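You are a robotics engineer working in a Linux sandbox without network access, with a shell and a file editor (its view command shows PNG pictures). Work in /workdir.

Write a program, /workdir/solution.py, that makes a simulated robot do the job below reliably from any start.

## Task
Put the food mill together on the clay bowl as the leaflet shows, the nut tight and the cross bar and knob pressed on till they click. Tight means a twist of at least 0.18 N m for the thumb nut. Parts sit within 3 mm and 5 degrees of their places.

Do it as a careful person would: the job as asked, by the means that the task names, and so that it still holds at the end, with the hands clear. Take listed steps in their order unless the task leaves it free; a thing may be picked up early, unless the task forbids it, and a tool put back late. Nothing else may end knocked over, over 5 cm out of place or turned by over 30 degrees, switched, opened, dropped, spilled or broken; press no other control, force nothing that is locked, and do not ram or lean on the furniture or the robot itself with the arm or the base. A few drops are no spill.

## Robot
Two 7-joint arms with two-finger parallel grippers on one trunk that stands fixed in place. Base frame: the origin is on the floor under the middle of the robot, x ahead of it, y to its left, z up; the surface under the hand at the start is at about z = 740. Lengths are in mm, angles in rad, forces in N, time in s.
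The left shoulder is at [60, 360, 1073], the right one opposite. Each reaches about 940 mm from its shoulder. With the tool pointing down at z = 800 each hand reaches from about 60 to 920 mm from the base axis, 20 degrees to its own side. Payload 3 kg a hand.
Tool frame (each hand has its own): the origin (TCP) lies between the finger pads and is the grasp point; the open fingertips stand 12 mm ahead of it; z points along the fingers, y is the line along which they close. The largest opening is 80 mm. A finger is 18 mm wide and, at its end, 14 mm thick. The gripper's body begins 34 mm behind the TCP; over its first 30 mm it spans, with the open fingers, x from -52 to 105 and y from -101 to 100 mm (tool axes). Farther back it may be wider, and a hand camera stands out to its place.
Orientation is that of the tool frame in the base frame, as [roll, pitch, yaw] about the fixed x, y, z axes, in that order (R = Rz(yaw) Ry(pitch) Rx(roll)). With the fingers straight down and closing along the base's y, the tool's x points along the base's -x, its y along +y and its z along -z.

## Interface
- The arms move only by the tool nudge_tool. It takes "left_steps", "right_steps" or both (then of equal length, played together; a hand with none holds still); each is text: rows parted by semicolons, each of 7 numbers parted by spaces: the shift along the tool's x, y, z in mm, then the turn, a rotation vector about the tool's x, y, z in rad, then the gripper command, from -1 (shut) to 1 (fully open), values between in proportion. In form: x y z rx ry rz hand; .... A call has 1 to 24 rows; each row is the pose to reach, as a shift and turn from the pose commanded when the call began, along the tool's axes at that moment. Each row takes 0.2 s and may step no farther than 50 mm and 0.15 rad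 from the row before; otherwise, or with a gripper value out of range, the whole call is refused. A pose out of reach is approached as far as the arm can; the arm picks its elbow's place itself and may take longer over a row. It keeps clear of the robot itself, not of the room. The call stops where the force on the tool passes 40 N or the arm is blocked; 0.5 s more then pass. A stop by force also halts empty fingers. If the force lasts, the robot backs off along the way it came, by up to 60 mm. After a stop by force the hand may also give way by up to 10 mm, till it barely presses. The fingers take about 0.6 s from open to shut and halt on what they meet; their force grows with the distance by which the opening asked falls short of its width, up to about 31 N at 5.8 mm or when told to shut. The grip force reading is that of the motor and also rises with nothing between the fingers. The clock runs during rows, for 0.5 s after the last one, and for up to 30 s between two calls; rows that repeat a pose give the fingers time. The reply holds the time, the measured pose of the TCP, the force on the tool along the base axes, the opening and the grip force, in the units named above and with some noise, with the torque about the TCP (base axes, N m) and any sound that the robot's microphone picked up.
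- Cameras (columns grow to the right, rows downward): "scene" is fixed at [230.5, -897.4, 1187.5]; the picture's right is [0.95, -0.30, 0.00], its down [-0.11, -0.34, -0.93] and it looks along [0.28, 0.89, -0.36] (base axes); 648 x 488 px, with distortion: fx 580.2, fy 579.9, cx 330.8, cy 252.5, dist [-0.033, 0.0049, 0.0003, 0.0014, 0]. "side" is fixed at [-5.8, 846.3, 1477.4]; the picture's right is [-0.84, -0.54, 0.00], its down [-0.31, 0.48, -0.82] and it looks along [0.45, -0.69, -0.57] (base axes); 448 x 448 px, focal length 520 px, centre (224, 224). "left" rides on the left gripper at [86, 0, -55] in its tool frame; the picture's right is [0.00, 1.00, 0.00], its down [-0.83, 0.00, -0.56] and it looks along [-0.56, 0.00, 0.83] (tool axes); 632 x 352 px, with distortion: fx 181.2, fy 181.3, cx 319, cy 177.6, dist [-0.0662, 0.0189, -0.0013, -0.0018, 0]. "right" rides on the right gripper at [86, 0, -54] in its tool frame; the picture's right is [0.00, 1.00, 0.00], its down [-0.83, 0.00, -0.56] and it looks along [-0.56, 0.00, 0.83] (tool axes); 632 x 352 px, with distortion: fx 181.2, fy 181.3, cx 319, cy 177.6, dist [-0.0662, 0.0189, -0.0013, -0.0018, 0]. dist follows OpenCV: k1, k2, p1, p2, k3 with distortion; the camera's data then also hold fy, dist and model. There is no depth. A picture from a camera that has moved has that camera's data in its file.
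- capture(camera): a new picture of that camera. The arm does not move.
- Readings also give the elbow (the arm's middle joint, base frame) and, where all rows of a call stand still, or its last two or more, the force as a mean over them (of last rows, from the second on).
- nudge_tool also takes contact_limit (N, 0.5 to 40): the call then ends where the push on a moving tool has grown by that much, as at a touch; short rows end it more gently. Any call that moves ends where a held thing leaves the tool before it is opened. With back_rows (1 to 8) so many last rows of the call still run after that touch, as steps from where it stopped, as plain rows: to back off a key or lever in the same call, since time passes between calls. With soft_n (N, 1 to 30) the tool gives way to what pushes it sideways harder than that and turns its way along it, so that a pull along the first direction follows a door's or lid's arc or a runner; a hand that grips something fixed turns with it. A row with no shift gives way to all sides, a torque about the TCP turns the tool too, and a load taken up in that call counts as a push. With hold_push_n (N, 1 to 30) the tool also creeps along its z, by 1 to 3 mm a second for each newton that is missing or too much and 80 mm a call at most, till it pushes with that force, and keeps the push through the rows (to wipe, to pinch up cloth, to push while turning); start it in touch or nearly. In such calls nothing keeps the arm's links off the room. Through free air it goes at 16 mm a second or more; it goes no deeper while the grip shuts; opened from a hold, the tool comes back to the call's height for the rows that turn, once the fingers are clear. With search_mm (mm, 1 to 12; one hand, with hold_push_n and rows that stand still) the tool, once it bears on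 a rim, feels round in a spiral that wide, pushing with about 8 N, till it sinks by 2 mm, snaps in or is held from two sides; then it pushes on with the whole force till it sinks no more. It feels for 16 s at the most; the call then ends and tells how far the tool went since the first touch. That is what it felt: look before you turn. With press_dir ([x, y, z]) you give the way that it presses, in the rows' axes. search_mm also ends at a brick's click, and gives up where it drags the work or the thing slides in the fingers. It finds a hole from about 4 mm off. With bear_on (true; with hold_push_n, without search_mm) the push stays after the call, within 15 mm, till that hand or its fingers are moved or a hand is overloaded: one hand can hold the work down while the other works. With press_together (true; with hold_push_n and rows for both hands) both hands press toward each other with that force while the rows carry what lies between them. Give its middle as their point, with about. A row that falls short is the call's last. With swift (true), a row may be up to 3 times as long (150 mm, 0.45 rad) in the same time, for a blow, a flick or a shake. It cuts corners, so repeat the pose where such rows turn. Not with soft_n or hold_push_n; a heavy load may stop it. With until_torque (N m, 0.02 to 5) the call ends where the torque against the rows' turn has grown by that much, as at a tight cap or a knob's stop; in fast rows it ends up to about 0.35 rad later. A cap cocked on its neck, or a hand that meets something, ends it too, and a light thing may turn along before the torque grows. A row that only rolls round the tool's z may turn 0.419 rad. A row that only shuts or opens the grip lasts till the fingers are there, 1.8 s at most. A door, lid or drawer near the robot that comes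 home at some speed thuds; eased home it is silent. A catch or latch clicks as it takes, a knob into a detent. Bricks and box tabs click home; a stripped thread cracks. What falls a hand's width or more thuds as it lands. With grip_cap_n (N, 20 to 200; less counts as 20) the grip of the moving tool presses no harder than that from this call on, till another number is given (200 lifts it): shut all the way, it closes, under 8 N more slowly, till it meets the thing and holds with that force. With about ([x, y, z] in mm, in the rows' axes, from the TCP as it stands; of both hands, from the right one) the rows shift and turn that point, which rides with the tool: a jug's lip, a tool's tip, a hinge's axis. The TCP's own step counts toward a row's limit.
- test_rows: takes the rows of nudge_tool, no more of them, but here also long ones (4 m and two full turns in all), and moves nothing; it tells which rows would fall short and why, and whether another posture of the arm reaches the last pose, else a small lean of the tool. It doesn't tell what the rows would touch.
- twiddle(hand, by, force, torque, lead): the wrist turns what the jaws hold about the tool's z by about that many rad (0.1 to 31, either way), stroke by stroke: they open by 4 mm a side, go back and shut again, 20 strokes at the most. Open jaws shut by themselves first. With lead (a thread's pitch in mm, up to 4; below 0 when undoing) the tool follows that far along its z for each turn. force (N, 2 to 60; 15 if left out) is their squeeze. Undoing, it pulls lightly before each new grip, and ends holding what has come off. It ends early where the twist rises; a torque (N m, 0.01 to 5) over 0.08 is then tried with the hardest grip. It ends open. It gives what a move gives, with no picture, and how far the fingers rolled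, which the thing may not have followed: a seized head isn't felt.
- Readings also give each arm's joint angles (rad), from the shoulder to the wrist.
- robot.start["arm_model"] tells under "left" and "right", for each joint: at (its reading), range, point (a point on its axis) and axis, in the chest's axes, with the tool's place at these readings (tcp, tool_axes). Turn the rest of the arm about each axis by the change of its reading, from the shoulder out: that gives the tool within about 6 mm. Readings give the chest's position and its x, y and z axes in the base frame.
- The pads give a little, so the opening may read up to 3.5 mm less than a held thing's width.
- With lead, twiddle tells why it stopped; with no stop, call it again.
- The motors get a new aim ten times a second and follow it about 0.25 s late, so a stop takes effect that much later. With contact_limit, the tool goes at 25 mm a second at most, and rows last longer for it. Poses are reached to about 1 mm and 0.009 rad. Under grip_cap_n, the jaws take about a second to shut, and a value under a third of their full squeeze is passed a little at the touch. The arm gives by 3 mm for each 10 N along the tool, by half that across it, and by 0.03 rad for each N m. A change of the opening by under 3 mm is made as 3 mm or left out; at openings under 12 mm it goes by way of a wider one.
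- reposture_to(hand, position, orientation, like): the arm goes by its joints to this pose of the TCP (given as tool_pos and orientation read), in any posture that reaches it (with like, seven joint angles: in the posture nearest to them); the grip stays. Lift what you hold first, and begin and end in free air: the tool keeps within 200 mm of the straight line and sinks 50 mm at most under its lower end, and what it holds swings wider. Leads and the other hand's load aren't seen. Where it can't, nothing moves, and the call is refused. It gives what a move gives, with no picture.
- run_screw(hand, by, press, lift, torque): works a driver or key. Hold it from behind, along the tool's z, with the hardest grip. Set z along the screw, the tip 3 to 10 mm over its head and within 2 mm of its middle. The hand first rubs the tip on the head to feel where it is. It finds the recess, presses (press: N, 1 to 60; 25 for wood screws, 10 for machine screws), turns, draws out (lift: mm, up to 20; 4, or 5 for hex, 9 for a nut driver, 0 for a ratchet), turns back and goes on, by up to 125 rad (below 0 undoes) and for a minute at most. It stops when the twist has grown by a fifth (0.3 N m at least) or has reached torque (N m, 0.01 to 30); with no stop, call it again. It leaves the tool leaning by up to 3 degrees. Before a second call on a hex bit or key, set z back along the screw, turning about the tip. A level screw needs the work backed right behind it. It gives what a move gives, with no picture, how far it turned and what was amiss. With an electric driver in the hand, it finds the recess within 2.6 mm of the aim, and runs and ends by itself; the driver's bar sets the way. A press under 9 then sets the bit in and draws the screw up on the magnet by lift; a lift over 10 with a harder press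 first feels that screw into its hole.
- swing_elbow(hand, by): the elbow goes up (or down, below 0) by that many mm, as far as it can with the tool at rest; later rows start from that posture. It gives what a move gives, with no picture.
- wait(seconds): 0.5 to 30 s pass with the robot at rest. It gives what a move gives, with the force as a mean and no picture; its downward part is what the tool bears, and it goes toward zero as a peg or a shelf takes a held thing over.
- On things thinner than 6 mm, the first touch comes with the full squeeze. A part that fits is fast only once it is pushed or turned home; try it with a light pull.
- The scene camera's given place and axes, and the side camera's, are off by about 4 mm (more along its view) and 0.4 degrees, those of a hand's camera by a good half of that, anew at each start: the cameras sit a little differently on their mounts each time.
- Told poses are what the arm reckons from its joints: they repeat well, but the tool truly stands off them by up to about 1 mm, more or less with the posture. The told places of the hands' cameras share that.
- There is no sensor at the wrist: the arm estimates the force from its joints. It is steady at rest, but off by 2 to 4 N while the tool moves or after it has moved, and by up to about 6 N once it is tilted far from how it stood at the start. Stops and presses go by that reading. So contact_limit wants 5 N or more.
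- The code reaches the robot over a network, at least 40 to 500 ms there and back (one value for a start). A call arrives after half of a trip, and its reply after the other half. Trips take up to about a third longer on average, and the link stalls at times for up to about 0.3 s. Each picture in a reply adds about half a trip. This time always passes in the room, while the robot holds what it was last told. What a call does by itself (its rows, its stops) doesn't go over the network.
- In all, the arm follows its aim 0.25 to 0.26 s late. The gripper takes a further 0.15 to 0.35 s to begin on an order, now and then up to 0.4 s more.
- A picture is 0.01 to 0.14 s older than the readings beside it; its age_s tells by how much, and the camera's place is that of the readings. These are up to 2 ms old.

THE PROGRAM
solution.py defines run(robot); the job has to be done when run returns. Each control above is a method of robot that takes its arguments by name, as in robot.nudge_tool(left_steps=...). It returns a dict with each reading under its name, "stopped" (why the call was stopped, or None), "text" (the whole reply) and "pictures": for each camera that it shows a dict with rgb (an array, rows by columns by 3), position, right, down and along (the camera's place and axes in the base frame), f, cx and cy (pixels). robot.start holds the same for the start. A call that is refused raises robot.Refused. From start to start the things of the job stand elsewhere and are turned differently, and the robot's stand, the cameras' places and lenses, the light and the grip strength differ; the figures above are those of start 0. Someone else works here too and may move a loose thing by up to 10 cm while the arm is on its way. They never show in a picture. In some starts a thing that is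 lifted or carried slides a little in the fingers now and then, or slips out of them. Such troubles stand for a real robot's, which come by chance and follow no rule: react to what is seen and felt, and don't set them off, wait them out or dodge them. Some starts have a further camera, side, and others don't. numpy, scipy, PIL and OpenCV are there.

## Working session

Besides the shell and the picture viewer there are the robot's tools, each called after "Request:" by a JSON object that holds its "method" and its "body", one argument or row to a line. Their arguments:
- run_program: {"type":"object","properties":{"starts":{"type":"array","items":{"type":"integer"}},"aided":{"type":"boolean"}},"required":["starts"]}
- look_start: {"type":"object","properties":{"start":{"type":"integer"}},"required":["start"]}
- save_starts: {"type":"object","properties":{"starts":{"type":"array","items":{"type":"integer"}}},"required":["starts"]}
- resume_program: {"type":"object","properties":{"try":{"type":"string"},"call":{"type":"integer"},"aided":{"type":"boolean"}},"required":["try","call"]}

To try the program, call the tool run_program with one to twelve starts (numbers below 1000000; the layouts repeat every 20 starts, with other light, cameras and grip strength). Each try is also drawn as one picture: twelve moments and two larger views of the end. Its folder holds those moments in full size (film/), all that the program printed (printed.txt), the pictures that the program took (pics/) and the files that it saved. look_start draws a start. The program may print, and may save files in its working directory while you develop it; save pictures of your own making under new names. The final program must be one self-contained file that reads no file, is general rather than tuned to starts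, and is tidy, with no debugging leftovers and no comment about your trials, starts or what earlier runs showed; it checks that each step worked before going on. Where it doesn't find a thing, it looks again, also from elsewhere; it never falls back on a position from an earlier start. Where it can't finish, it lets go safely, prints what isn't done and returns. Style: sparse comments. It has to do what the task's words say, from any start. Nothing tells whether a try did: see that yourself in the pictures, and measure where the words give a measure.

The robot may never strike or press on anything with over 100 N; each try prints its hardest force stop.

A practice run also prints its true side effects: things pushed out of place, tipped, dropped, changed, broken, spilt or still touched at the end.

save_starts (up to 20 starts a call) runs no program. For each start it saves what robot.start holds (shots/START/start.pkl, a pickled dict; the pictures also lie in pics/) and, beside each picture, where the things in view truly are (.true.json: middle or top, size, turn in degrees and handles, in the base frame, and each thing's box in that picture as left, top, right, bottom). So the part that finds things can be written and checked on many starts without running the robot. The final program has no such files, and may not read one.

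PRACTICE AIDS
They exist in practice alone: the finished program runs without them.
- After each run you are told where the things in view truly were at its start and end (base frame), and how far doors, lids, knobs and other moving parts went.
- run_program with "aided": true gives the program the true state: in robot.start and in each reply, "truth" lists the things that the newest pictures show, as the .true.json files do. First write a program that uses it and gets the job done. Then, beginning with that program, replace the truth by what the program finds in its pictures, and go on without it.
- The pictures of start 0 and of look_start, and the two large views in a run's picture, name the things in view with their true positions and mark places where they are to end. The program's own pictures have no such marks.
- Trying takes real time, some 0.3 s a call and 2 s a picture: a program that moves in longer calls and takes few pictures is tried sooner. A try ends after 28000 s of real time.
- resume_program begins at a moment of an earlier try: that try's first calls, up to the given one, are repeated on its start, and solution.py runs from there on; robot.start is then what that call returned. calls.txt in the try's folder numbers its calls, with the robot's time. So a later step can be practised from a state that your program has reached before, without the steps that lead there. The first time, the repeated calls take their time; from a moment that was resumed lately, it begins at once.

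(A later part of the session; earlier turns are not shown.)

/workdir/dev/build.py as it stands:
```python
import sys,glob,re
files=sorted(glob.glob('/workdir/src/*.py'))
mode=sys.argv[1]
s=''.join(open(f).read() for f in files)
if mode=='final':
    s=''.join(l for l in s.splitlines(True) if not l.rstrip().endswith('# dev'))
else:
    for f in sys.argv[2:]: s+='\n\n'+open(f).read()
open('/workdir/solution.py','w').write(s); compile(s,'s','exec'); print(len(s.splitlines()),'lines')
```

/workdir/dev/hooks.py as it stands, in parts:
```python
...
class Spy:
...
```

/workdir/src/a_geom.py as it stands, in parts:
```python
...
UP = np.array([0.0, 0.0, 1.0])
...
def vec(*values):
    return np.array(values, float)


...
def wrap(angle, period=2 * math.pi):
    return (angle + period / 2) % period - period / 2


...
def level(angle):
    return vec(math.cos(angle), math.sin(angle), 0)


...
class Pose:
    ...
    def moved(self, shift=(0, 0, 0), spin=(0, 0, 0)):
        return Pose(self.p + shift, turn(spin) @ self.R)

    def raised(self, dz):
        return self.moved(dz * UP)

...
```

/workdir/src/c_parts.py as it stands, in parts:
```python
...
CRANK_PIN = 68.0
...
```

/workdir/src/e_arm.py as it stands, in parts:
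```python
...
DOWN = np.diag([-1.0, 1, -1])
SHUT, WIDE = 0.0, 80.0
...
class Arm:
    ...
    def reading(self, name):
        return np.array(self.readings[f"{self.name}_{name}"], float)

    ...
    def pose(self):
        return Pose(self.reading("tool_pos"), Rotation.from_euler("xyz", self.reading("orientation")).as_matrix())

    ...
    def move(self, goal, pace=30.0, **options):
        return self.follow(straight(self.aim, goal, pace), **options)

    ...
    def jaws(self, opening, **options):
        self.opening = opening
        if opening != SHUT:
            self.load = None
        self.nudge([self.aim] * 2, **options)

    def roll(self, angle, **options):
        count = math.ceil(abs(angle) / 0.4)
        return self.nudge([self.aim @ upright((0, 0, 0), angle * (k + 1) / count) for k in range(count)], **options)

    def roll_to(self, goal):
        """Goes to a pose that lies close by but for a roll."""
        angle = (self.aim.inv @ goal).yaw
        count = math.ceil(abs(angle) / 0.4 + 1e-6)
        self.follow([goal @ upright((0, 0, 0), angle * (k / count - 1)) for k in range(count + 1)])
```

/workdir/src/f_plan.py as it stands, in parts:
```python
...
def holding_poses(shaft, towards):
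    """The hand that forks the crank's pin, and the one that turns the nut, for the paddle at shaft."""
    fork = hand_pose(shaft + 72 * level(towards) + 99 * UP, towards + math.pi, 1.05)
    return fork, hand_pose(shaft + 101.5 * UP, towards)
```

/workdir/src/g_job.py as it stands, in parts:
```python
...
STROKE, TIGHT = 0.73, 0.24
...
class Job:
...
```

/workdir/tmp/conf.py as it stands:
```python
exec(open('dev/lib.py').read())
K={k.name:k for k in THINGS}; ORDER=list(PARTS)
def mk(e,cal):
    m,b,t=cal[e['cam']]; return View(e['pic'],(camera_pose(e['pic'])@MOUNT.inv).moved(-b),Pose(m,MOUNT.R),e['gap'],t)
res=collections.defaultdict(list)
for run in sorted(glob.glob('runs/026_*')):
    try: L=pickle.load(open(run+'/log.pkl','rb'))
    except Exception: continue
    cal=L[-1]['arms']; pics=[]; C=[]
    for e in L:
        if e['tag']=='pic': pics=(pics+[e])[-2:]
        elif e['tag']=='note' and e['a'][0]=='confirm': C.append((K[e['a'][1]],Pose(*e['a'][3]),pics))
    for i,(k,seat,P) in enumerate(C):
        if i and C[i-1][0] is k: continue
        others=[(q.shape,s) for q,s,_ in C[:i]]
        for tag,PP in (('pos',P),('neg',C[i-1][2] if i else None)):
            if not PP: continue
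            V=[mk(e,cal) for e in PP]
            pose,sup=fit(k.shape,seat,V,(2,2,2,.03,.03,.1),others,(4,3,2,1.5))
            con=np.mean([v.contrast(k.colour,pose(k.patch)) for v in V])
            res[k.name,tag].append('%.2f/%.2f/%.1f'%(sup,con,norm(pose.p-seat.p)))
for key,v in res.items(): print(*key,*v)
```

View /workdir/start0/pics/000_scene.png

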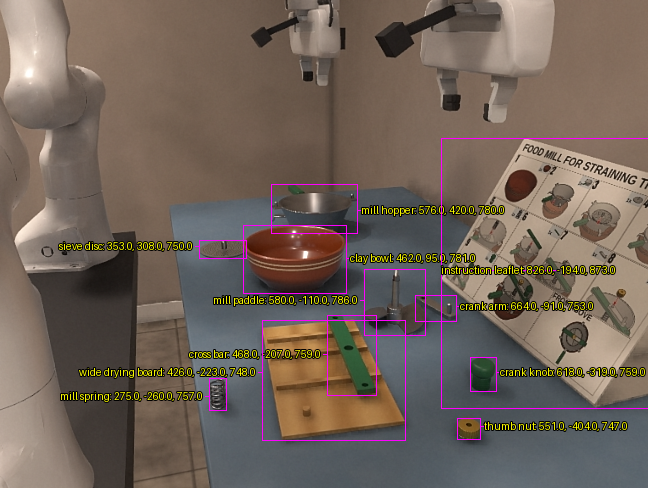

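```bash
cd /workdir && ls runs/026_start8; cat runs/026_start8/printed.txt | tail -5; grep -h "SLIP" -B2 runs/026_*/log.txt | cut -c1-420 | head -30; for s in 0 8 12; do echo == $s; grep -v '^      \.' runs/026_start$s/log.txt | grep -E "confirm|stroke" | tail -9 | cut -c1-200; done
```

```text
calls.txt
film
film.png
log.pkl
log.txt
pics
printed.txt
solution.py
cpu 105
      .  243.5 #136 l n5 (275.5 -259.1 798.6 y149.9 t-0.0,-0.2) err 0.7 0.003 gap 19.4 F[1.7, -2.4, -2.2]  
      .  246.5 #137 l n14 (390.5 -120.2 840.1 y160.9 t0.2,0.3) err 70.5 0.081 gap 0.0 F[2.3, -2.1, 0.2]  ['stopped in row 10 (left hand): the held thing left the tool; the commanded pose is now the measured one']
 246.5 #137 SLIP spring (390.5 -120.2 840.1 y160.9 t0.2,0.3)  TRUE(275.0 -260.0 740 y86 t0)
--
      .  436.5 #256 r n5 (466.8 -207.6 792.8 y84.3 t-0.3,-0.3) err 0.3 0.004 gap 23.6 F[0.2, 0.2, -1.1]  
      .  439.4 #257 r n20 (490.9 -138.2 885.8 y89.1 t-0.2,-0.1) err 246.4 0.274 gap 0.0 F[1.1, 1.3, -1.4]  ['stopped in row 8 (right hand): the held thing left the tool; the commanded pose is now the measured one']
 439.4 #257 SLIP bar (490.9 -138.2 885.8 y89.1 t-0.2,-0.1)  TRUE(468.0 -207.0 755 y-96 t0)
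--
      .  925.0 #545 r n5 (618.4 -318.8 790.1 y-0.0 t0.4,-0.1) err 0.4 0.004 gap 30.2 F[0.2, 0.2, -1.3]  
      .  928.9 #546 r n22 (579.3 -154.3 800.2 y7.2 t0.3,0.2) err 232.6 0.130 gap 0.0 F[1.1, -0.9, 0.6]  ['stopped in row 9 (right hand): the held thing left the tool; the commanded pose is now the measured one']
 928.9 #546 SLIP knob (579.3 -154.3 800.2 y7.2 t0.3,0.2)  TRUE(618.0 -319.0 740 y-21 t0)
--
      .  291.4 #165 l n5 (439.4 -215.5 793.5 y-90.0 t-0.3,0.2) err 0.8 0.001 gap 23.7 F[-0.4, 0.6, -1.2]  
      .  293.9 #166 l n17 (472.6 -150.2 899.7 y-90.1 t-0.3,0.3) err 180.0 0.008 gap 0.0 F[-0.1, 1.1, -0.3]  ['heard: thud', 'stopped in row 8 (left hand): the held thing left the tool; the commanded pose is now the measured one']
 293.9 #166 SLIP bar (472.6 -150.2 899.7 y-90.1 t-0.3,0.3)  TRUE(440.0 -215.0 755 y-90 t0)
--
      .  138.1 #74 l n2 (551.8 119.3 764.8 y45.0 t-17.5,-17.7) err 0.3 0.003 gap 11.0 F[-1.1, -1.0, -1.2] {'grip_cap_n': 200} 
      .  139.6 #75 l n5 (552.0 119.0 786.7 y45.0 t-17.5,-17.5) err 3.2 0.005 gap 0.0 F[-2.7, 0.9, -0.9]  ['stopped in row 5 (left hand): the held thing left the tool; the commanded pose is now the measured one']
 139.6 #75 SLIP sieve (552.0 119.0 786.7 y45.0 t-17.5,-17.5)  TRUE(553.0 119.0 740 y-60 t0)
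--
      .  532.6 #293 l n5 (726.4 -76.3 781.7 y14.9 t-11.1,-3.1) err 0.9 0.004 gap 23.6 F[-1.1, 0.6, -2.4]  
      .  534.9 #294 l n18 (724.5 -50.5 866.7 y10.4 t-11.4,-2.0) err 217.1 0.677 gap 0.0 F[-1.6, -1.1, -1.1]  ['stopped in row 6 (left hand): the held thing left the tool; the commanded pose is now the measured one']
 534.9 #294 SLIP nut (724.5 -50.5 866.7 y10.4 t-11.4,-2.0)  TRUE(727.0 -76.0 740 y-8 t0)
== 0
 816.2 #486 stroke 20 [0.00 0.02 -0.00] nut  TRUE(462.0 93.0 885 y81 t0)
 823.7 #491 stroke 21 [0.00 -0.01 -0.01] nut  TRUE(462.0 93.0 885 y81 t0)
 831.4 #496 stroke 22 [0.00 0.00 0.01] nut  TRUE(462.0 93.0 885 y81 t0)
 839.0 #501 stroke 23 [0.00 0.00 -0.01] nut  TRUE(462.0 93.0 885 y81 t0)
 846.6 #506 stroke 24 [0.00 0.01 0.02] nut  TRUE(462.0 93.0 885 y81 t0)
 854.9 #511 stroke 25 [0.00 0.00 -0.00] nut  TRUE(462.0 93.0 885 y81 t0)
 864.0 #516 stroke 26 [0.00 0.08 0.16] nut  TRUE(462.0 93.0 885 y81 t0)
 870.3 #520 stroke 27 [0.00 0.24] nut  TRUE(462.0 93.0 885 y81 t0)
 900.9 #531 confirm nut 0.69 (461.2 92.7 879.6 y-30.3 t0.0,0.0) (462.6 94.4 879.1 y-30.3 t-0.4,0.7)  TRUE(463.0 94.0 879 y4 t0)
== 8
 635.9 #370 stroke 22 [0.00 0.01 0.02] nut  TRUE(583.0 39.0 885 y176 t0)
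 643.6 #375 stroke 23 [0.00 0.01 0.05] nut  TRUE(583.0 39.0 885 y176 t0)
 651.4 #380 stroke 24 [0.00 0.01 0.04] nut  TRUE(583.0 39.0 885 y176 t0)
 659.1 #385 stroke 25 [0.00 0.02 0.04] nut  TRUE(583.0 39.0 885 y176 t0)
 667.2 #390 stroke 26 [0.00 -0.01 0.12] nut  TRUE(583.0 39.0 885 y176 t0)
 675.2 #395 stroke 27 [0.00 0.09 0.14] nut  TRUE(583.0 39.0 885 y176 t0)
 681.9 #399 stroke 28 [0.00 0.32] nut  TRUE(583.0 39.0 885 y176 t0)
 712.5 #410 confirm nut 0.66 (582.7 39.2 880.5 y-71.6 t0.0,0.0) (582.9 39.4 880.3 y-71.6 t-0.6,0.4)  TRUE(583.0 39.0 879 y51 t0)
 786.6 #460 confirm knob 0.41 (603.6 -25.4 879.8 y-11.1 t0.0,0.0) (604.2 -26.2 878.3 y-11.1 t1.9,1.1)  TRUE(605.0 -26.0 879 y-146 t1)
== 12
 706.3 #365 stroke 20 [0.00 -0.01 0.00] nut  TRUE(551.0 130.0 885 y124 t0)
 714.6 #370 stroke 21 [0.00 0.03 0.05] nut  TRUE(551.0 130.0 885 y124 t0)
 723.2 #375 stroke 22 [0.00 0.02 0.00] nut  TRUE(551.0 130.0 885 y124 t0)
 731.5 #380 stroke 23 [0.00 0.00 0.00] nut  TRUE(551.0 130.0 885 y124 t0)
 740.6 #385 stroke 24 [0.00 0.02 0.01] nut  TRUE(551.0 130.0 885 y124 t0)
 749.6 #390 stroke 25 [0.00 0.02 -0.02] nut  TRUE(551.0 130.0 885 y124 t0)
 756.7 #394 stroke 26 [0.00 0.25] nut  TRUE(551.0 130.0 885 y124 t0)
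 781.0 #404 confirm nut 0.67 (551.4 129.9 879.6 y59.0 t0.0,0.0) (551.4 129.9 880.2 y59.0 t-0.8,0.4)  TRUE(551.0 129.0 879 y120 t0)
 846.0 #438 confirm knob 0.41 (551.6 61.1 879.3 y-15.6 t0.0,0.0) (550.0 62.9 878.6 y-15.5 t1.8,1.6)  TRUE(551.0 63.0 879 y46 t0)
```

```bash
cd /workdir && (timeout 550 python3 tmp/det.py 20 21 22 23 24 25 26 27 > tmp/det_a.txt 2>&1 &) ; timeout 500 python3 tmp/conf.py
```

```text
hopper pos 0.74/0.74/0.7 0.60/0.89/0.5 0.62/0.84/1.0 0.68/0.64/0.6 0.68/0.42/0.6 0.53/0.59/0.2 0.58/0.74/1.2
sieve pos 0.62/-0.00/0.8 0.61/-0.02/0.7 0.75/-0.10/0.4 0.75/-0.14/0.4 0.68/-0.12/0.5 0.68/0.01/0.3 0.73/0.00/0.9
sieve neg 0.54/-0.17/2.7 0.43/-0.33/1.7 0.46/-0.18/2.5 0.52/0.03/2.9 0.40/-0.30/1.2 0.40/-0.28/2.4 0.41/-0.28/2.2
paddle pos 0.58/0.01/0.6 0.62/-0.04/0.6 0.66/-0.01/0.7 0.63/-0.01/0.5 0.62/-0.02/0.7 0.54/0.03/0.7 0.62/-0.01/1.8
paddle neg 0.13/0.00/1.2 0.17/0.02/1.5 0.21/-0.01/0.9 0.17/-0.00/1.2 0.19/-0.04/0.9 0.14/0.02/0.6 0.14/0.01/0.9
spring pos 0.49/-0.24/3.3 0.52/0.32/1.4 0.69/0.36/0.5 0.49/0.25/2.0 0.55/0.29/1.0 0.48/0.05/0.5 0.47/0.23/0.9
spring neg 0.20/-0.07/3.6 0.24/0.07/3.9 0.37/0.01/3.6 0.34/-0.04/3.4 0.29/-0.09/3.8 0.15/0.11/2.8 0.24/-0.07/2.9
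bar pos 0.59/0.77/2.0 0.63/0.85/1.4 0.59/0.84/1.7 0.58/0.84/0.7 0.61/0.87/0.4 0.54/0.75/1.7 0.56/0.77/0.6
bar neg 0.12/0.00/1.1 0.11/-0.00/1.3 0.13/-0.01/0.8 0.12/-0.00/0.6 0.11/-0.00/0.4 0.15/-0.00/2.7 0.10/-0.00/0.5
crank pos 0.53/0.14/0.7 0.60/0.25/1.3 0.53/0.19/0.6 0.56/0.33/0.7 0.59/0.28/0.8 0.46/0.29/1.1 0.53/0.11/0.8
crank neg 0.18/-0.44/4.1 0.17/-0.46/4.2 0.15/-0.44/2.0 0.28/-0.45/4.1 0.24/-0.37/1.8 0.27/-0.42/3.2 0.14/-0.37/2.2
nut pos 0.64/0.83/1.3 0.61/0.82/0.8 0.76/0.82/0.7 0.72/0.83/0.7 0.66/0.81/0.7 0.61/0.83/0.9
nut neg 0.10/-0.00/1.7 0.18/-0.00/0.9 0.11/-0.00/3.1 0.12/0.00/2.0 0.24/-0.00/0.8 0.09/-0.00/1.7
knob pos 0.58/0.91/0.4 0.53/0.69/2.6 0.55/0.69/1.3
knob neg 0.16/0.05/2.7 0.21/-0.02/1.5 0.14/0.02/2.6
```

```bash
cd /workdir && cat > tmp/fin.py <<'E'
import pickle,sys,glob
for run in sys.argv[1:]:
    try: L=pickle.load(open(run+'/log.pkl','rb'))
    except Exception as e: print(run,e); continue
    T={}
    for e in L:
        if e['tag']=='pic':
            for t in e['truth'] or []: T[t['name']]=t
    print(run,' | '.join(f"{n.split()[-1]} {t['centre'][0]:.0f},{t['centre'][1]:.0f} z{t['foot_top_z'][0]} y{t['yaw']} t{t['tilt']}" for n,t in T.items() if 'leaf' not in n and 'board' not in n))
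print(T['thumb nut'])
E
python3 tmp/fin.py runs/026_start{0,1,8,12,16,11,4}; cat tmp/det_a.txt
```

```text
runs/026_start0 bowl 462,95 z740.0 y-90.0 t0 | hopper 421,83 z791.0 y-75.0 t0 | disc 462,94 z794.0 y-63.0 t0 | paddle 463,94 z797.0 y-83.0 t0 | spring 477,133 z794.0 y56.0 t90 | arm 471,61 z871.0 y-75.0 t0 | bar 462,94 z861.0 y-75.0 t0 | nut 463,94 z879.0 y4.0 t0 | knob 599,-221 z734.0 y-23.0 t81
runs/026_start1 bowl 516,193 z740.0 y-92.0 t0 | hopper 561,209 z791.0 y101.0 t0 | disc 520,202 z794.0 y38.0 t0 | paddle 520,202 z797.0 y100.0 t0 | spring 519,202 z825.0 y32.0 t0 | arm 509,234 z871.0 y107.0 t0 | bar 519,202 z861.0 y-79.0 t0 | nut 520,202 z879.0 y-151.0 t0 | knob 499,267 z879.0 y128.0 t0
runs/026_start8 bowl 580,38 z740.0 y-82.0 t0 | hopper 542,25 z791.0 y-72.0 t0 | disc 581,38 z794.0 y-107.0 t0 | paddle 581,38 z797.0 y103.0 t1 | spring 580,38 z825.0 y56.0 t1 | arm 594,6 z871.0 y-70.0 t1 | bar 582,38 z861.0 y-71.0 t0 | nut 582,38 z879.0 y52.0 t1 | knob 605,-26 z879.0 y-146.0 t1
runs/026_start12 bowl 550,130 z740.0 y-90.0 t0 | hopper 508,131 z791.0 y-90.0 t0 | disc 550,132 z794.0 y-49.0 t0 | paddle 550,131 z797.0 y83.0 t0 | spring 550,131 z825.0 y13.0 t0 | arm 550,97 z871.0 y-89.0 t0 | bar 550,131 z861.0 y-90.0 t0 | nut 550,131 z879.0 y120.0 t0 | knob 551,63 z879.0 y46.0 t0
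runs/026_start16 bowl 551,22 z740.0 y-176.0 t0 | hopper 586,23 z791.0 y90.0 t0 | disc 544,23 z794.0 y-127.0 t0 | paddle 544,23 z797.0 y-100.0 t0 | spring 543,23 z825.0 y17.0 t0 | arm 545,57 z871.0 y87.0 t0 | bar 543,23 z861.0 y-90.0 t0 | nut 544,23 z879.0 y-146.0 t0 | knob 547,91 z879.0 y49.0 t0
runs/026_start11 bowl 510,83 z740.0 y-93.0 t0 | hopper 553,82 z791.0 y90.0 t0 | disc 509,83 z794.0 y137.0 t0 | paddle 509,83 z797.0 y-99.0 t0 | spring 509,82 z825.0 y145.0 t0 | arm 510,117 z871.0 y89.0 t0 | bar 510,83 z861.0 y-90.0 t0 | nut 509,83 z879.0 y58.0 t0 | knob 511,151 z879.0 y-13.0 t0
runs/026_start4 bowl 690,176 z740.0 y-177.0 t0 | hopper 647,186 z791.0 y-104.0 t0 | disc 688,176 z794.0 y-117.0 t0 | paddle 688,177 z797.0 y-103.0 t0 | spring 689,177 z825.0 y-18.0 t0 | arm 681,143 z869.0 y-103.0 t1 | bar 689,176 z861.0 y-104.0 t0 | nut 727,-76 z740.0 y-8.0 t0 | knob 660,-183 z740.0 y-136.0 t0
{'name': 'thumb nut', 'centre': [727.0, -76.0, 747.0], 'size': [26.0, 26.0, 15.0], 'yaw': -8.0, 'tilt': 0, 'foot_top_z': [740.0, 755.0]}
20 22s  sie 0.98/0.45 2,1| nut 1.03/0.36 2,0| cra 1.04/0.42 2,-0,1 t3| spr 1.02/0.28 1,0|
```

```bash
cd /workdir && cat dev/e11.py dev/e12.py; ls runs/018*; cut -c1-260 runs/018_start11/printed.txt | head -70; cat tmp/det_a.txt
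```

```text
def run(robot):
    log=[]
    L=Arm(robot,'left',log); R=Arm(robot,'right',log); print(L.p,R.p); R.g=-1
    try:
        P=np.array([506.1,18.4,878.5+28-14])
        for lim in (10,14,18,22,26,30):
            r=R.go(P,step=2,contact_limit=lim); R.truth('crank knob','crank arm','mill hopper')
            if 'heard' in r['text']: break
        R.snap('on')
        R.go(R.p+2*UP,contact_limit=5)
        R.go(g=G(50)); R.q_(R.p+60*UP); R.snap('off'); R.truth('crank knob','crank arm','mill hopper','thumb nut','cross bar')
        R.q_(R.p+[0,-50,60]); R.snap('off')
    finally:
        pickle.dump(log,open('log.pkl','wb'))
def run(robot):
    log=[]
    L=Arm(robot,'left',log); R=Arm(robot,'right',log); print(L.p,R.p)
    N=np.array([509.7,86.6,897.]); A=45; B=np.array([509.7,86.4,740])
    def w(tag,r=None):
        r=r or robot.wait(seconds=.5); L.take(r); print(tag,r['time_s'],'yaw %.1f'%np.degrees(np.arctan2(-L.R[1,0],-L.R[0,0])),'T',L.T,'F',L.F,'gap',L.gap,r['left_grasp_force'],'RF',r['right_force'],r['right_ft_torque'],r['right_tool_pos'],extra(r))
        return r
    def tr():
        r=robot.capture(camera='left'); print('    ',[(t['name'][-6:],t['yaw']) for t in r['truth'] if t['name'] in ('thumb nut','crank arm','mill paddle','mill hopper')])
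    try:
        R.cp=np.array([508.9,14.8,891.]); R.q_(R.cp+4*UP,g=G(13)); R.sync()
        L.q_(N,down(rad(-45)),G(33),turn=.4); w('grip',L.q_(g=-1))
        w(90,L.q_(N,down(rad(-135)),turn=.2)); tr()
        for a in (4,8,12,16,20,30):
            w(-a,L.q_(N,down(rad(-135+a)),turn=.14)); tr()
        w('open',L.q_(g=G(33))); tr()
        for k in range(3):
            L.q_(N,down(rad(-45)),G(33),turn=.4); w('grip',L.q_(g=-1))
            w(45,L.q_(N,down(rad(-90)),turn=.2)); tr()
            w(90,L.q_(N,down(rad(-135)),turn=.2)); tr()
            w('open',L.q_(g=G(33)))
    finally:
        pickle.dump(log,open('log.pkl','wb'))
calls.txt
film
film.png
log.pkl
pics
printed.txt
solution.py
[509.1  86.3 898.1] [508.7  14.8 892.6]
grip 576.6 yaw -44.8 T [-0.13  0.05 -0.06] F [0.4 1.4 0.1] gap 24.0 20.3 RF [0.3, 1.3, 2.4] [-0.09, 0.15, -0.1] [508.4, 14.7, 894.6] []
90 579.4 yaw -134.7 T [-0.37 -0.01  0.21] F [4.2 0.5 0.1] gap 23.8 19.7 RF [-3.1, 2.4, 1.8] [0.01, 0.13, -0.04] [507.4, 15.5, 894.7] []
     [('hopper', -89.0), ('paddle', -103.0), ('nk arm', -95.0), ('mb nut', -64.0)]
-4 581.3 yaw -131.1 T [-0.18 -0.12 -0.02] F [0.1 1.7 0.1] gap 23.6 19.6 RF [0.2, 1.3, 1.2] [-0.01, 0.07, -0.13] [509.1, 14.3, 894.7] []
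     [('hopper', -89.0), ('paddle', -101.0), ('nk arm', -93.0), ('mb nut', -63.0)]
-8 583.3 yaw -126.9 T [-0.18 -0.08 -0.14] F [-0.5  1.9  0.4] gap 23.6 18.9 RF [0.6, 1.3, 1.8] [-0.02, 0.07, -0.14] [508.8, 14.6, 894.7] []
     [('hopper', -89.0), ('paddle', -97.0), ('nk arm', -89.0), ('mb nut', -58.0)]
-12 585.2 yaw -123.2 T [-0.2  -0.04 -0.24] F [-1.8  1.8  0.8] gap 23.6 19.2 RF [3.4, 1.5, 1.6] [0.02, 0.09, -0.17] [509.7, 14.3, 894.7] []
     [('hopper', -89.0), ('paddle', -94.0), ('nk arm', -87.0), ('mb nut', -56.0)]
-16 587.2 yaw -119.2 T [-0.05 -0.06 -0.3 ] F [-2.7  3.3  0.9] gap 23.6 19.2 RF [3.7, 1.2, 1.2] [0.02, 0.09, -0.18] [509.7, 14.1, 894.7] []
     [('hopper', -89.0), ('paddle', -95.0), ('nk arm', -87.0), ('mb nut', -52.0)]
-20 589.2 yaw -115.4 T [-0.14  0.05 -0.38] F [-3.   3.1  0.6] gap 23.6 19.4 RF [3.9, 1.2, 1.0] [-0.02, 0.1, -0.18] [509.8, 14.0, 894.7] []
     [('hopper', -89.0), ('paddle', -94.0), ('nk arm', -87.0), ('mb nut', -49.0)]
-30 591.3 yaw -105.3 T [-0.25 -0.06 -0.14] F [-1.5  2.7  0. ] gap 23.6 18.9 RF [3.1, 1.2, 1.8] [-0.02, 0.1, -0.17] [509.7, 14.0, 894.7] []
     [('hopper', -89.0), ('paddle', -94.0), ('nk arm', -87.0), ('mb nut', -38.0)]
open 593.6 yaw -104.7 T [-0.26 -0.02  0.05] F [ 0.3  2.  -0.2] gap 32.8 0.1 RF [0.7, 1.5, 2.2] [0.04, 0.13, -0.05] [508.7, 14.6, 894.8] []
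     [('hopper', -89.0), ('paddle', -96.0), ('nk arm', -88.0), ('mb nut', -39.0)]
grip 597.6 yaw -45.2 T [-0.16 -0.08 -0.2 ] F [-0.8  1.  -0.1] gap 25.2 20.2 RF [1.2, 1.3, 2.3] [-0.01, 0.11, -0.14] [509.1, 14.4, 894.8] []
45 599.9 yaw -89.6 T [-0.36 -0.01  0.04] F [3.  3.3 0.2] gap 24.4 21.3 RF [-2.9, 0.5, 2.3] [-0.1, 0.06, -0.08] [507.4, 14.8, 894.5] []
     [('hopper', -89.0), ('paddle', -103.0), ('nk arm', -95.0), ('mb nut', -61.0)]
90 603.1 yaw -134.5 T [-0.23 -0.13  0.12] F [1.8 1.6 0.1] gap 23.6 20.0 RF [-1.4, 0.8, 2.1] [-0.16, 0.04, -0.04] [508.3, 14.4, 894.4] []
     [('hopper', -89.0), ('paddle', -101.0), ('nk arm', -93.0), ('mb nut', -66.0)]
open 605.7 yaw -135.0 T [-0.2   0.05 -0.06] F [0.1 1.7 0.1] gap 32.8 0.1 RF [0.7, 0.9, 3.0] [-0.05, 0.06, -0.03] [508.7, 14.4, 894.6] []
grip 609.4 yaw -44.7 T [-0.14  0.09  0.09] F [2.1 1.3 0.2] gap 23.6 19.0 RF [-0.6, 1.5, 3.0] [-0.22, 0.05, 0.01] [508.2, 14.6, 894.6] []
45 612.1 yaw -89.7 T [-0.1  -0.02 -0.22] F [ 0.6  1.3 -0.5] gap 24.4 18.8 RF [0.8, 1.4, 2.6] [-0.21, 0.03, -0.05] [508.6, 14.5, 894.7] []
     [('hopper', -90.0), ('paddle', -100.0), ('nk arm', -93.0), ('mb nut', -74.0)]
90 615.3 yaw -135.0 T [-0.19  0.02 -0.24] F [-0.7  1.3  0.3] gap 23.8 17.3 RF [2.1, 0.8, 2.4] [-0.11, 0.15, -0.01] [509.2, 14.6, 894.8] []
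     [('hopper', -90.0), ('paddle', -96.0), ('nk arm', -88.0), ('mb nut', -70.0)]
open 617.6 yaw -135.0 T [-0.19  0.02 -0.17] F [0.1 1.6 0.3] gap 32.8 0.1 RF [0.9, 0.9, 2.4] [-0.1, 0.16, 0.01] [508.8, 14.7, 894.8] []
grip 621.2 yaw -44.8 T [-0.13  0.03  0.03] F [-0.1  1.1 -0.1] gap 23.8 20.0 RF [1.5, 0.6, 2.6] [-0.06, 0.08, -0.1] [509.1, 14.6, 894.8] []
45 623.5 yaw -89.7 T [-0.21  0.02  0.01] F [1.9 2.2 0.8] gap 24.8 19.2 RF [0.3, 0.7, 3.0] [-0.17, -0.07, -0.14] [508.8, 14.7, 894.8] []
     [('hopper', -90.0), ('paddle', -101.0), ('nk arm', -93.0), ('mb nut', -79.0)]
90 626.7 yaw -134.8 T [-0.16  0.13 -0.05] F [ 1.2  0.7 -0.2] gap 24.8 16.8 RF [0.8, 0.5, 2.6] [-0.18, -0.02, -0.13] [509.0, 14.6, 894.8] []
     [('hopper', -90.0), ('paddle', -100.0), ('nk arm', -93.0), ('mb nut', -78.0)]
open 629.3 yaw -134.8 T [-0.13  0.11 -0.03] F [ 0.8  0.8 -0.3] gap 32.8 0.1 RF [0.8, 0.5, 2.6] [-0.19, -0.01, -0.14] [508.9, 14.6, 894.8] []
20 22s  sie 0.98/0.45 2,1| nut 1.03/0.36 2,0| cra 1.04/0.42 2,-0,1 t3| spr 1.02/0.28 1,0|
21 22s  sie 1.02/0.46 1,1| nut 0.95/0.37 1,0| cra 0.94/0.49 2,-0,-0| spr 0.92/0.28 1,1|
22 22s  sie 0.94/0.42 2,1| nut 0.90/0.34 1,-1| cra 0.73/0.42 2,-2,-0 t4| spr 0.81/0.31 1,1|
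```

```bash
cd /workdir && ls runs | head -22 | tr '\n' ' '; echo; tail -32 runs/010_start11/solution.py | cut -c1-220; cut -c1-240 runs/010_start11/printed.txt | head -60; echo; tail -30 runs/009_start11/printed.txt | cut -c1-240
```

```text
002_start9 003_start0 004_start0 005_start11 006_start11 007_start11 008_start11 009_start11 010_start11 011_start11 012_start11 013_start11 014_start11 015_start11 016_start11 017_start11 018_start11 019_start20 019_start21 019_start22 019_start23 019_start24 
        s.log.append(dict(tag=tag,cam=cam or s.n,pic=pic,p=s.p.copy(),R=s.R.copy(),gap=s.gap,q=s.q,truth=r.get('truth')))
        return pic
    def cam_to(s, target, dist, R):
        # camera looks at target from dist
        along=R@np.array([-0.5616,0,0.8274]); return np.array(target,float)-along*dist-R@np.array([86,0,-55.])

    def q_(s,*a,**k): return s.go(*a,verbose=False,**k)
    def trim(s,p):
        p=np.array(p,float)
        s.q_(p,step=15,hold=1)
        for i in range(2):
            e=p-s.p
            if np.linalg.norm(e)<0.25: break
            s.q_(s.cp+e,hold=1)
    def show(s,r,tag=''):
        s.take(r); print(tag,s.n,'t',r['time_s'],s.p,'yaw %.1f'%np.degrees(np.arctan2(-s.R[1,0],-s.R[0,0])),'F',s.F,'T',s.T,'gap',s.gap,r['stopped'],extra(r))
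    def sync(s): s.cp,s.cR=s.p.copy(),s.R.copy()
    def truth(s,*names):
        r=s.r.capture(camera='scene'); r2=s.r.capture(camera='side')
        T={t['name']:t for t in r.get('truth',[])+r2.get('truth',[])}
        for n in names:
            if n in T: print('   TRUE',n,T[n]['centre'],T[n]['yaw'],T[n]['tilt'],T[n]['foot_top_z'])
def run(robot):
    log=[]
    L=Arm(robot,'left',log); R=Arm(robot,'right',log); print(R.p); R.g=-1
    B=np.array([509.7,86.4,740])
    try:
        for i in range(16):
            R.go(R=down(rad(-70)),turn=.3,hold_push_n=24,until_torque=0.35); R.truth('thumb nut','crank arm')
            R.go(g=G(36),hold=2,verbose=False); p=R.p.copy(); R.q_(p,down(rad(100))); R.sync(); R.trim(p); R.go(g=-1,hold=3,verbose=False)
    finally:
        pickle.dump(log,open('log.pkl','wb'))
[509.9  86.2 899. ]
right t 298.4 at [510.7  86.8 894.1] err [ 0.8  0.6 -4.9] rerr [-0.65 -4.06  0.14] F [-2.1 -3.8 18.7] T [ 0.14  0.13 -0.09] gap 25.2 gf 33.8 []
   TRUE thumb nut [511.0, 87.0, 892.0] -111.0 0 [885.0, 900.0]
   TRUE crank arm [510.0, 52.0, 884.0] -91.0 1 [869.0, 898.0]
SHORT [-1.2 -0.5 -9.3] None []
right t 318.1 at [511.3  89.  893.2] err [ 0.2  2.2 -1.6] rerr [  4.32 -11.83   2.14] F [-3.5 -0.4 23.1] T [-0.02 -0.22  0.02] gap 25.2 gf 33.8 []
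   TRUE thumb nut [512.0, 88.0, 892.0] -125.0 0 [884.0, 899.0]
   TRUE crank arm [538.0, 113.0, 879.0] 47.0 15 [856.0, 903.0]
SHORT [ -0.4  -2.4 -13. ] None []
right t 337.7 at [512.1  91.5 892.2] err [ 1.   3.1 -0.5] rerr [ 3.63 -9.95  2.14] F [-2.7  0.1 22.9] T [-0.09 -0.18 -0.06] gap 24.0 gf 34.3 []
   TRUE thumb nut [513.0, 89.0, 891.0] 87.0 0 [884.0, 899.0]
   TRUE crank arm [543.0, 108.0, 881.0] 33.0 9 [862.0, 900.0]
SHORT [ -0.4  -3.2 -10.8] stopped in row 16 (right hand): the force on the tool passed its limit at 42 N (the readings are from after the stop); the commanded pose is now the measured one ['stops so far: 1, the hardest at 42 N', 'stopped in
right t 355.3 at [514.   91.9 881.4] err [  2.4   1.1 -13.3] rerr [  2.61   0.11 731.14] F [-0.9  0.2 -0.5] T [ 0.06 -0.05 -0.04] gap 20.4 gf 34.6 ['stops so far: 1, the hardest at 42 N', 'stopped in row 5 (right hand): the torque grew by t
   TRUE thumb nut [511.0, 94.0, 891.0] 23.0 0 [884.0, 899.0]
   TRUE crank arm [542.0, 77.0, 880.0] -28.0 11 [859.0, 901.0]
right t 375.1 at [514.9  90.3 881.5] err [ 1.6 -1.4  0. ] rerr [-3.19 -2.89 14.14] F [0.  1.2 0.9] T [-0.04 -0.02  0.05] gap 20.2 gf 33.6 ['stops so far: 1, the hardest at 42 N', 'stopped in row 10 (right hand): the torque grew by the amoun
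   TRUE thumb nut [513.0, 96.0, 892.0] -8.0 1 [884.0, 899.0]
   TRUE crank arm [526.0, 64.0, 885.0] -67.0 1 [871.0, 898.0]
right t 393.0 at [515.   93.2 875.4] err [ 0.1  3.6 -6. ] rerr [ -15.29   -5.99 1676.24] F [-0.9 -1.5  1.1] T [ 0.12 -0.06 -0.12] gap 24.4 gf 34.1 ['stops so far: 1, the hardest at 42 N', 'stopped in row 5 (right hand): the torque grew by t
   TRUE thumb nut [522.0, 95.0, 891.0] 51.0 0 [884.0, 899.0]
   TRUE crank arm [556.0, 95.0, 884.0] 1.0 1 [871.0, 898.0]
right t 410.1 at [517.   95.7 866. ] err [ 2.7  2.5 -8.3] rerr [ -1.81  -1.05 755.14] F [0.8 1.  0.7] T [-0.07 -0.01 -0.11] gap 23.6 gf 34.1 ['stops so far: 1, the hardest at 42 N', 'stopped in row 8 (right hand): the torque grew by the amo
   TRUE thumb nut [529.0, 90.0, 891.0] 1.0 0 [884.0, 899.0]
   TRUE crank arm [549.0, 61.0, 882.0] -53.0 11 [863.0, 901.0]
SHORT [1.1 0.5 4.6] None ['stops so far: 1, the hardest at 42 N']
right t 426.6 at [520.7  97.3 868.4] err [3.  0.9 0.1] rerr [ -37.81  -27.3  2650.73] F [3.9 0.1 1.9] T [-0.14 -0.1   0.16] gap 23.2 gf 34.0 ['heard: pop', 'stops so far: 1, the hardest at 42 N', 'stopped in row 3 (right hand): the torque g
   TRUE crank arm [546.0, 142.0, 886.0] 52.0 11 [867.0, 905.0]
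right t 441.0 at [519.7 102.7 865.2] err [-0.4  6.4 -3.8] rerr [  -1.06  -15.75 1370.34] F [-1.   0.3  4.8] T [-0.32 -0.13 -0.06] gap 23.2 gf 34.4 ['stops so far: 1, the hardest at 42 N', 'stopped in row 7 (right hand): the torque grew by t
   TRUE crank arm [568.0, 90.0, 882.0] -21.0 14 [862.0, 903.0]
right t 456.1 at [518.4 105.4 864.5] err [-0.2  2.1  0.9] rerr [   2.69  -12.33 2742.3 ] F [-1.4 -0.3  2.3] T [ 0.13 -0.01 -0.16] gap 24.0 gf 34.1 ['stops so far: 1, the hardest at 42 N', 'stopped in row 3 (right hand): the torque grew by t
   TRUE crank arm [544.0, 149.0, 881.0] 53.0 15 [860.0, 903.0]
right t 470.4 at [521.2 108.9 864.3] err [ 1.5  3.8 -0.3] rerr [  -5.25  -17.39 1075.16] F [ 0.3 -0.1  2.4] T [-0.17  0.05 -0.12] gap 24.0 gf 33.9 ['stops so far: 1, the hardest at 42 N', 'stopped in row 7 (right hand): the torque grew by t
   TRUE crank arm [563.0, 78.0, 881.0] -46.0 15 [859.0, 903.0]
SHORT [ 3.6 -0.9  4.2] None ['stops so far: 1, the hardest at 42 N']
SHORT [-3.2  4.7  0.1] None ['stops so far: 1, the hardest at 42 N']
right t 486.1 at [516.4 115.8 864.4] err [-1.6  2.5 -0.1] rerr [  -8.26  -19.82 2326.21] F [0.4 0.1 1.4] T [0.06 0.11 0.02] gap 24.0 gf 34.5 ['stops so far: 1, the hardest at 42 N', 'stopped in row 3 (right hand): the torque grew by the amo
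   TRUE crank arm [560.0, 144.0, 881.0] 23.0 15 [859.0, 903.0]
right t 497.3 at [517.2 117.9 864.3] err [ 0.9  2.2 -0.2] rerr [   8.47  -11.52 2599.32] F [-0.5  0.7  2.5] T [ 0.15  0.03 -0.01] gap 24.0 gf 33.6 ['stops so far: 1, the hardest at 42 N', 'stopped in row 3 (right hand): the torque grew by t
   TRUE crank arm [552.0, 153.0, 880.0] 34.0 15 [858.0, 903.0]
right t 507.4 at [518.3 120.6 864.3] err [ 0.8  3.1 -0.1] rerr [   1.92   -7.77 2408.32] F [-1.3 -0.2  3.5] T [ 0.01 -0.06 -0.1 ] gap 24.0 gf 34.2 ['stops so far: 1, the hardest at 42 N', 'stopped in row 3 (right hand): the torque grew by t
   TRUE crank arm [561.0, 147.0, 880.0] 18.0 15 [857.0, 903.0]
right t 519.8 at [518.5 122.5 864.3] err [0.1 2.1 0.2] rerr [  -3.97  -14.3  2166.28] F [-0.2  0.7  2.6] T [-0.05 -0.05 -0.13] gap 24.0 gf 33.5 ['stops so far: 1, the hardest at 42 N', 'stopped in row 5 (right hand): the torque grew by the 
   TRUE crank arm [567.0, 135.0, 879.0] -1.0 15 [856.0, 903.0]
right t 534.0 at [519.8 125.  864.4] err [1.3 3.3 0.9] rerr [  -2.67  -13.9  2351.28] F [-2.1  0.2  3.9] T [ 0.04 -0.22  0.03] gap 24.0 gf 33.9 ['stops so far: 1, the hardest at 42 N', 'stopped in row 3 (right hand): the torque grew by the 
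   TRUE crank arm [566.0, 145.0, 879.0] 6.0 15 [855.0, 903.0]

[509.4  86.5 967.6]
right t 239.3 at [270.3 -76.8 753.9] err [ 0.7   0.17 -0.7 ] rerr [-2.67 -5.76 -0.84] F [0.3 0.4 0.5] T [-0.05 -0.05 -0.17] gap 16.8 gf 33.7 []
right t 253.4 at [509.6  61.4 885.1] err [ 0.34 -0.    3.6 ] rerr [-3.03 -1.54  1.25] F [-0.4  0.   0.5] T [ 0.1  -0.06 -0.07] gap 16.8 gf 34.3 ["stopped in row 9 (right hand): the force on the tool changed by as much as was asked; the comm
   TRUE crank arm [510.0, 52.0, 884.0] -91.0 0 [871.0, 897.0]
right t 257.7 at [509.6  61.4 885.1] err [0. 0. 0.] rerr [-0.03 -2.    0.01] F [0.  0.2 0.2] T [ 0.09 -0.08 -0.09] gap 39.8 gf 0.1 []
   TRUE crank arm [510.0, 52.0, 884.0] -91.0 1 [869.0, 898.0]
   TRUE mill paddle [510.0, 86.0, 843.0] -91.0 0 [797.0, 889.0]
right t 278.1 at [ 363.3 -415.9  754.3] err [-0.2  0.2 -1.4] rerr [ 5.59 -2.   -1.59] F [ 0.1 -0.5  1.2] T [ 0.09  0.   -0.14] gap 25.4 gf 34.2 []
right t 292.1 at [509.7  87.  899.2] err [ 0.   0.6 10.2] rerr [ 4.99 -4.6  -2.22] F [0.1 0.6 0.9] T [ 0.04 -0.06 -0.15] gap 25.2 gf 34.1 ["stopped in row 5 (right hand): the force on the tool changed by as much as was asked; the commanded 
   TRUE thumb nut [510.0, 86.0, 893.0] 45.0 1 [885.0, 900.0]
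right t 296.4 at [509.7  86.3 898.8] err [ 0.  -0.7 -0.4] rerr [ 1.59 -0.   -5.59] F [0.6 0.  3.5] T [ 0.1  -0.12 -0.02] gap 25.2 gf 33.9 []
   TRUE thumb nut [510.0, 86.0, 892.0] -46.0 0 [885.0, 900.0]
   TRUE crank arm [510.0, 52.0, 884.0] -91.0 1 [869.0, 898.0]
 right t 328.2 [510.   86.7 898.4] yaw -0.0 F [-0.2  0.1 -0.1] T [ 0.   -0.02 -0.15] gap 39.6 None ['fingers rolled: 6.283', 'strokes: 4']
   TRUE thumb nut [510.0, 86.0, 892.0] -45.0 0 [885.0, 900.0]
   TRUE crank arm [545.0, 92.0, 877.0] 14.0 18 [851.0, 903.0]
   TRUE mill paddle [510.0, 86.0, 843.0] 11.0 0 [797.0, 890.0]
 right t 360.7 [510.3  86.7 897.9] yaw 0.2 F [ 0.7 -0.6  0.1] T [ 0.13  0.05 -0.08] gap 39.6 None ['fingers rolled: 6.283', 'strokes: 4']
   TRUE thumb nut [510.0, 86.0, 892.0] -44.0 0 [885.0, 900.0]
   TRUE crank arm [530.0, 116.0, 881.0] 60.0 14 [860.0, 902.0]
   TRUE mill paddle [510.0, 86.0, 843.0] 60.0 0 [797.0, 889.0]
 right t 393.2 [509.3  86.6 897.4] yaw 0.2 F [ 0.1 -0.1 -0.2] T [-0.01 -0.14 -0.03] gap 39.6 None ['fingers rolled: 6.283', 'strokes: 4']
   TRUE thumb nut [510.0, 86.0, 892.0] -44.0 0 [884.0, 899.0]
   TRUE crank arm [482.0, 110.0, 879.0] 138.0 13 [856.0, 903.0]
   TRUE mill paddle [510.0, 86.0, 843.0] 136.0 0 [797.0, 889.0]
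```

```bash
cd /workdir && grep -n -E "#3(7[5-9]|8[0-2]) " runs/026_start12/log.txt | cut -c1-200; grep -E "#2[45][0-9] " runs/026_start12/log.txt | cut -c1-170 | tail -22; cat tmp/det_a.txt
```

```text
405:      .  723.2 #375 l n2 (550.7 129.7 897.5 y-129.4 t0.3,-0.1) err 0.5 0.006 gap 25.0 F[-0.2, 0.9, 1.0] {'until_torque': 0.5} 
406: 723.2 #375 stroke 22 [0.00 0.02 0.00] nut  TRUE(551.0 130.0 885 y124 t0)
407:      .  724.7 #376 l n2 (550.8 129.6 897.6 y-129.3 t0.3,-0.1) err 0.5 0.006 gap 33.1 F[-0.3, 1.0, 0.4]  
408:      .  726.7 #377 l n5 (550.6 130.0 898.4 y-45.5 t0.1,0.1) err 0.6 0.006 gap 33.1 F[-0.3, 0.4, 0.3]  
409:      .  728.6 #378 l n2 (550.6 130.0 898.1 y-45.6 t0.1,0.1) err 0.3 0.003 gap 25.4 F[-0.3, 0.5, 0.0] {'grip_cap_n': 20} 
410:      .  730.1 #379 l n2 (550.7 129.9 898.0 y-87.6 t0.1,0.1) err 0.3 0.002 gap 25.4 F[-0.3, 0.3, -0.1] {'until_torque': 0.5} 
411:      .  731.5 #380 l n2 (550.8 129.8 897.9 y-129.7 t0.2,-0.1) err 0.4 0.006 gap 25.4 F[-0.3, 0.5, 0.1] {'until_torque': 0.5} 
412: 731.5 #380 stroke 23 [0.00 0.00 0.00] nut  TRUE(551.0 130.0 885 y124 t0)
413:      .  733.0 #381 l n2 (550.8 129.8 897.9 y-129.6 t0.2,-0.1) err 0.4 0.005 gap 33.1 F[-0.3, 0.7, 0.1]  
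414:      .  734.9 #382 l n5 (550.6 129.9 897.6 y-45.4 t-0.1,-0.1) err 0.4 0.007 gap 33.1 F[0.0, 1.3, -0.2]  
 474.4 #242 search nut 1.05 (560.8 -282.8 740.6 y0.0 t-0.4,0.1)  TRUE(561.0 -283.0 740 y71 t0)
      .  476.7 #243 r n2 (559.4 -282.7 784.3 y-15.1 t-0.4,0.2) err 1.4 0.003 gap 37.8 F[1.0, 0.6, 0.6]  
      .  478.0 #244 r n2 (560.7 -282.9 785.6 y-14.9 t-0.4,0.2) err 0.5 0.003 gap 37.8 F[-0.9, 0.7, -0.5]  
 478.0 #244 grasp nut (560.7 -282.8 755.1 y-15.0 t-0.4,0.1)  TRUE(561.0 -283.0 740 y71 t0)
      .  480.8 #245 r n9 (560.4 -282.7 755.1 y-14.9 t-0.5,-0.3) err 0.3 0.006 gap 37.8 F[-1.1, 1.1, -0.5] {'contact_limit': 7} 
      .  482.5 #246 r n2 (560.5 -282.7 755.3 y-14.9 t-0.5,-0.3) err 0.3 0.006 gap 25.4 F[-0.8, 1.2, -0.2] {'grip_cap_n': 200} 
      .  484.4 #247 r n5 (560.3 -282.3 780.0 y-14.9 t-0.5,-0.3) err 0.7 0.006 gap 25.4 F[-0.9, 1.3, -1.6]  
      .  488.5 #248 r n12 (601.7 -97.9 846.0 y15.3 t-0.1,-0.2) err 0.9 0.004 gap 25.4 F[-0.3, 0.7, 0.7]  
      .  492.0 #249 r n13 (573.5 106.2 937.9 y44.7 t0.1,-0.1) err 1.8 0.004 gap 25.0 F[0.6, 0.6, -1.4]  
      .  494.3 #251 r n3 (529.2 152.0 938.3 y44.7 t0.1,-0.1) err 2.2 0.003 gap 25.0 F[-0.9, 0.3, -0.6]  
      .  496.4 #253 r n2 (551.3 129.7 928.3 y44.8 t0.1,-0.3) err 2.0 0.006 gap 25.0 F[-0.4, 1.2, -1.1]  
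 496.4 #254 snug nut 0.65 (-0.3 0.0 14.5 y-15.0 t-0.0,-0.0) (-0.3 0.0 14.7 y-15.0 t0.7,-0.1) 
 496.4 #254 slid nut 0.64 (-0.3 0.0 14.5 y-15.0 t-0.0,-0.0) (0.3 0.0 14.4 y-15.0 t1.3,-0.1) 
 496.4 #254 mill hopper 0.54 (550.2 130.4 792.3 y-90.4 t-0.1,-0.0)  TRUE(550.5 130.0 791 y-90 t0)
 496.4 #254 refine paddle 0.48 (550.7 130.4 797.8 y-90.7 t-0.0,-0.1)  TRUE(551.0 130.0 797 y89 t0)
 496.4 #254 seat nut (550.7 130.3 885.8 y59.6 t0.0,0.0) (550.4 129.9 900.5 y44.6 t-0.4,-0.6)  TRUE(552.0 129.0 913 y125 t0)
      .  498.8 #255 r n2 (550.4 129.4 927.3 y44.7 t-0.4,-0.9) err 1.0 0.005 gap 25.0 F[-1.3, 0.1, -1.1]  
      .  500.4 #256 r n3 (550.7 130.0 912.0 y44.6 t-0.3,-0.8) err 1.5 0.005 gap 25.0 F[-0.6, 0.7, -0.8]  
      .  501.8 #257 r n2 (550.7 129.8 910.7 y44.5 t-0.3,-0.8) err 0.4 0.004 gap 25.0 F[-1.5, 1.6, -0.5]  
      .  503.1 #258 r n2 (550.9 129.6 911.0 y44.8 t-0.6,-0.4) err 0.8 0.005 gap 25.0 F[0.7, 0.8, -0.6]  
      .  505.6 #259 r n7 (550.1 129.7 900.5 y44.3 t-0.5,-0.5) err 1.5 0.006 gap 25.0 F[0.7, 0.0, 0.8] {'contact_limit': 6} ["stopped in row 7 (right hand): the force on t
 505.6 #259 down nut [0.00 0.00 0.00] 0.00  TRUE(552.0 129.0 913 y125 t0)
20 22s  sie 0.98/0.45 2,1| nut 1.03/0.36 2,0| cra 1.04/0.42 2,-0,1 t3| spr 1.02/0.28 1,0|
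21 22s  sie 1.02/0.46 1,1| nut 0.95/0.37 1,0| cra 0.94/0.49 2,-0,-0| spr 0.92/0.28 1,1|
22 22s  sie 0.94/0.42 2,1| nut 0.90/0.34 1,-1| cra 0.73/0.42 2,-2,-0 t4| spr 0.81/0.31 1,1|
23 21s  sie 1.04/0.43 1,1| nut 0.75/0.35 1,1| cra 1.01/0.35 1,-0,-0| spr 0.78/0.38 0,1|
24 22s  sie 0.96/0.44 0,2| nut 0.90/0.36 1,1| cra 0.89/0.40 1,1,-0| spr 0.60/0.33 1,-0 t90|
25 27s  sie 0.92/0.45 2,1| nut 0.91/0.36 1,-0| cra 0.95/0.41 1,0,-0| spr 0.80/0.35 0,1|
26 22s  sie 0.61/0.46 2,4| nut 0.91/0.42 1,-2| cra 0.85/0.40 2,-1,0| spr 0.94/0.34 1,0|
27 22s  sie 1.05/0.44 2,1| nut 0.79/0.37 3,-2| cra 0.89/0.43 1,0,0 t7| spr 0.94/0.35 2,1|
```

```bash
cd /workdir && cat > dev/x1.py <<'E'
def run(robot):
    job=JOB[0]=Job(Spy(robot)); T,H=job.arms
    T.opening,H.opening=33,13
    shaft=vec(550.7,130.0,797.8); towards=math.radians(-90.4)+0.05
    wrench=holding_poses(shaft,towards)[1].raised(-1.5)
    def tr(tag):
        r=robot.capture(camera='left'); t={x['name'].split()[-1]:x for x in r['truth']}
        print(tag,'yaw %.0f'%math.degrees(Pose(R=T.pose.R@DOWN).yaw),'z %.1f'%T.pose.p[2],'tw %.2f'%bearing(),'TF',T.reading('force'),'HF',H.reading('force'),' '.join(f"{k} {t[k]['yaw']:.0f}" for k in('paddle','arm','nut') if k in t),'z',t['nut']['foot_top_z'][0],'rel',wrap(t['arm']['yaw']-t['paddle']['yaw'],90),'at',t['paddle']['centre'][:2])
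    def bearing(): return H.reading("force") @ level(towards - math.pi / 2) * CRANK_PIN / 1000
    tr('start')
    T.jaws(SHUT,grip_cap_n=20); T.move(T.aim.raised(-3),3); tr('press')
    towards-=0.13
    H.move(holding_poses(shaft,towards)[0],4); tr('crank')
    rest=bearing(); done=False
    for stroke in range(6):
        for k in range(4):
            T.roll(0.365,until_torque=.5); tr(f's{stroke}')
            if bearing()-rest>0.22: done=True; break
        T.jaws(33); tr('open')
        if done: break
        T.roll_to(wrench.moved(spin=STROKE*UP)); rest=bearing(); T.jaws(SHUT,grip_cap_n=20); T.move(T.aim.raised(-3),3); tr('press')
E
python3 dev/build.py dev dev/hooks.py dev/x1.py
```

```text
1580 lines
```

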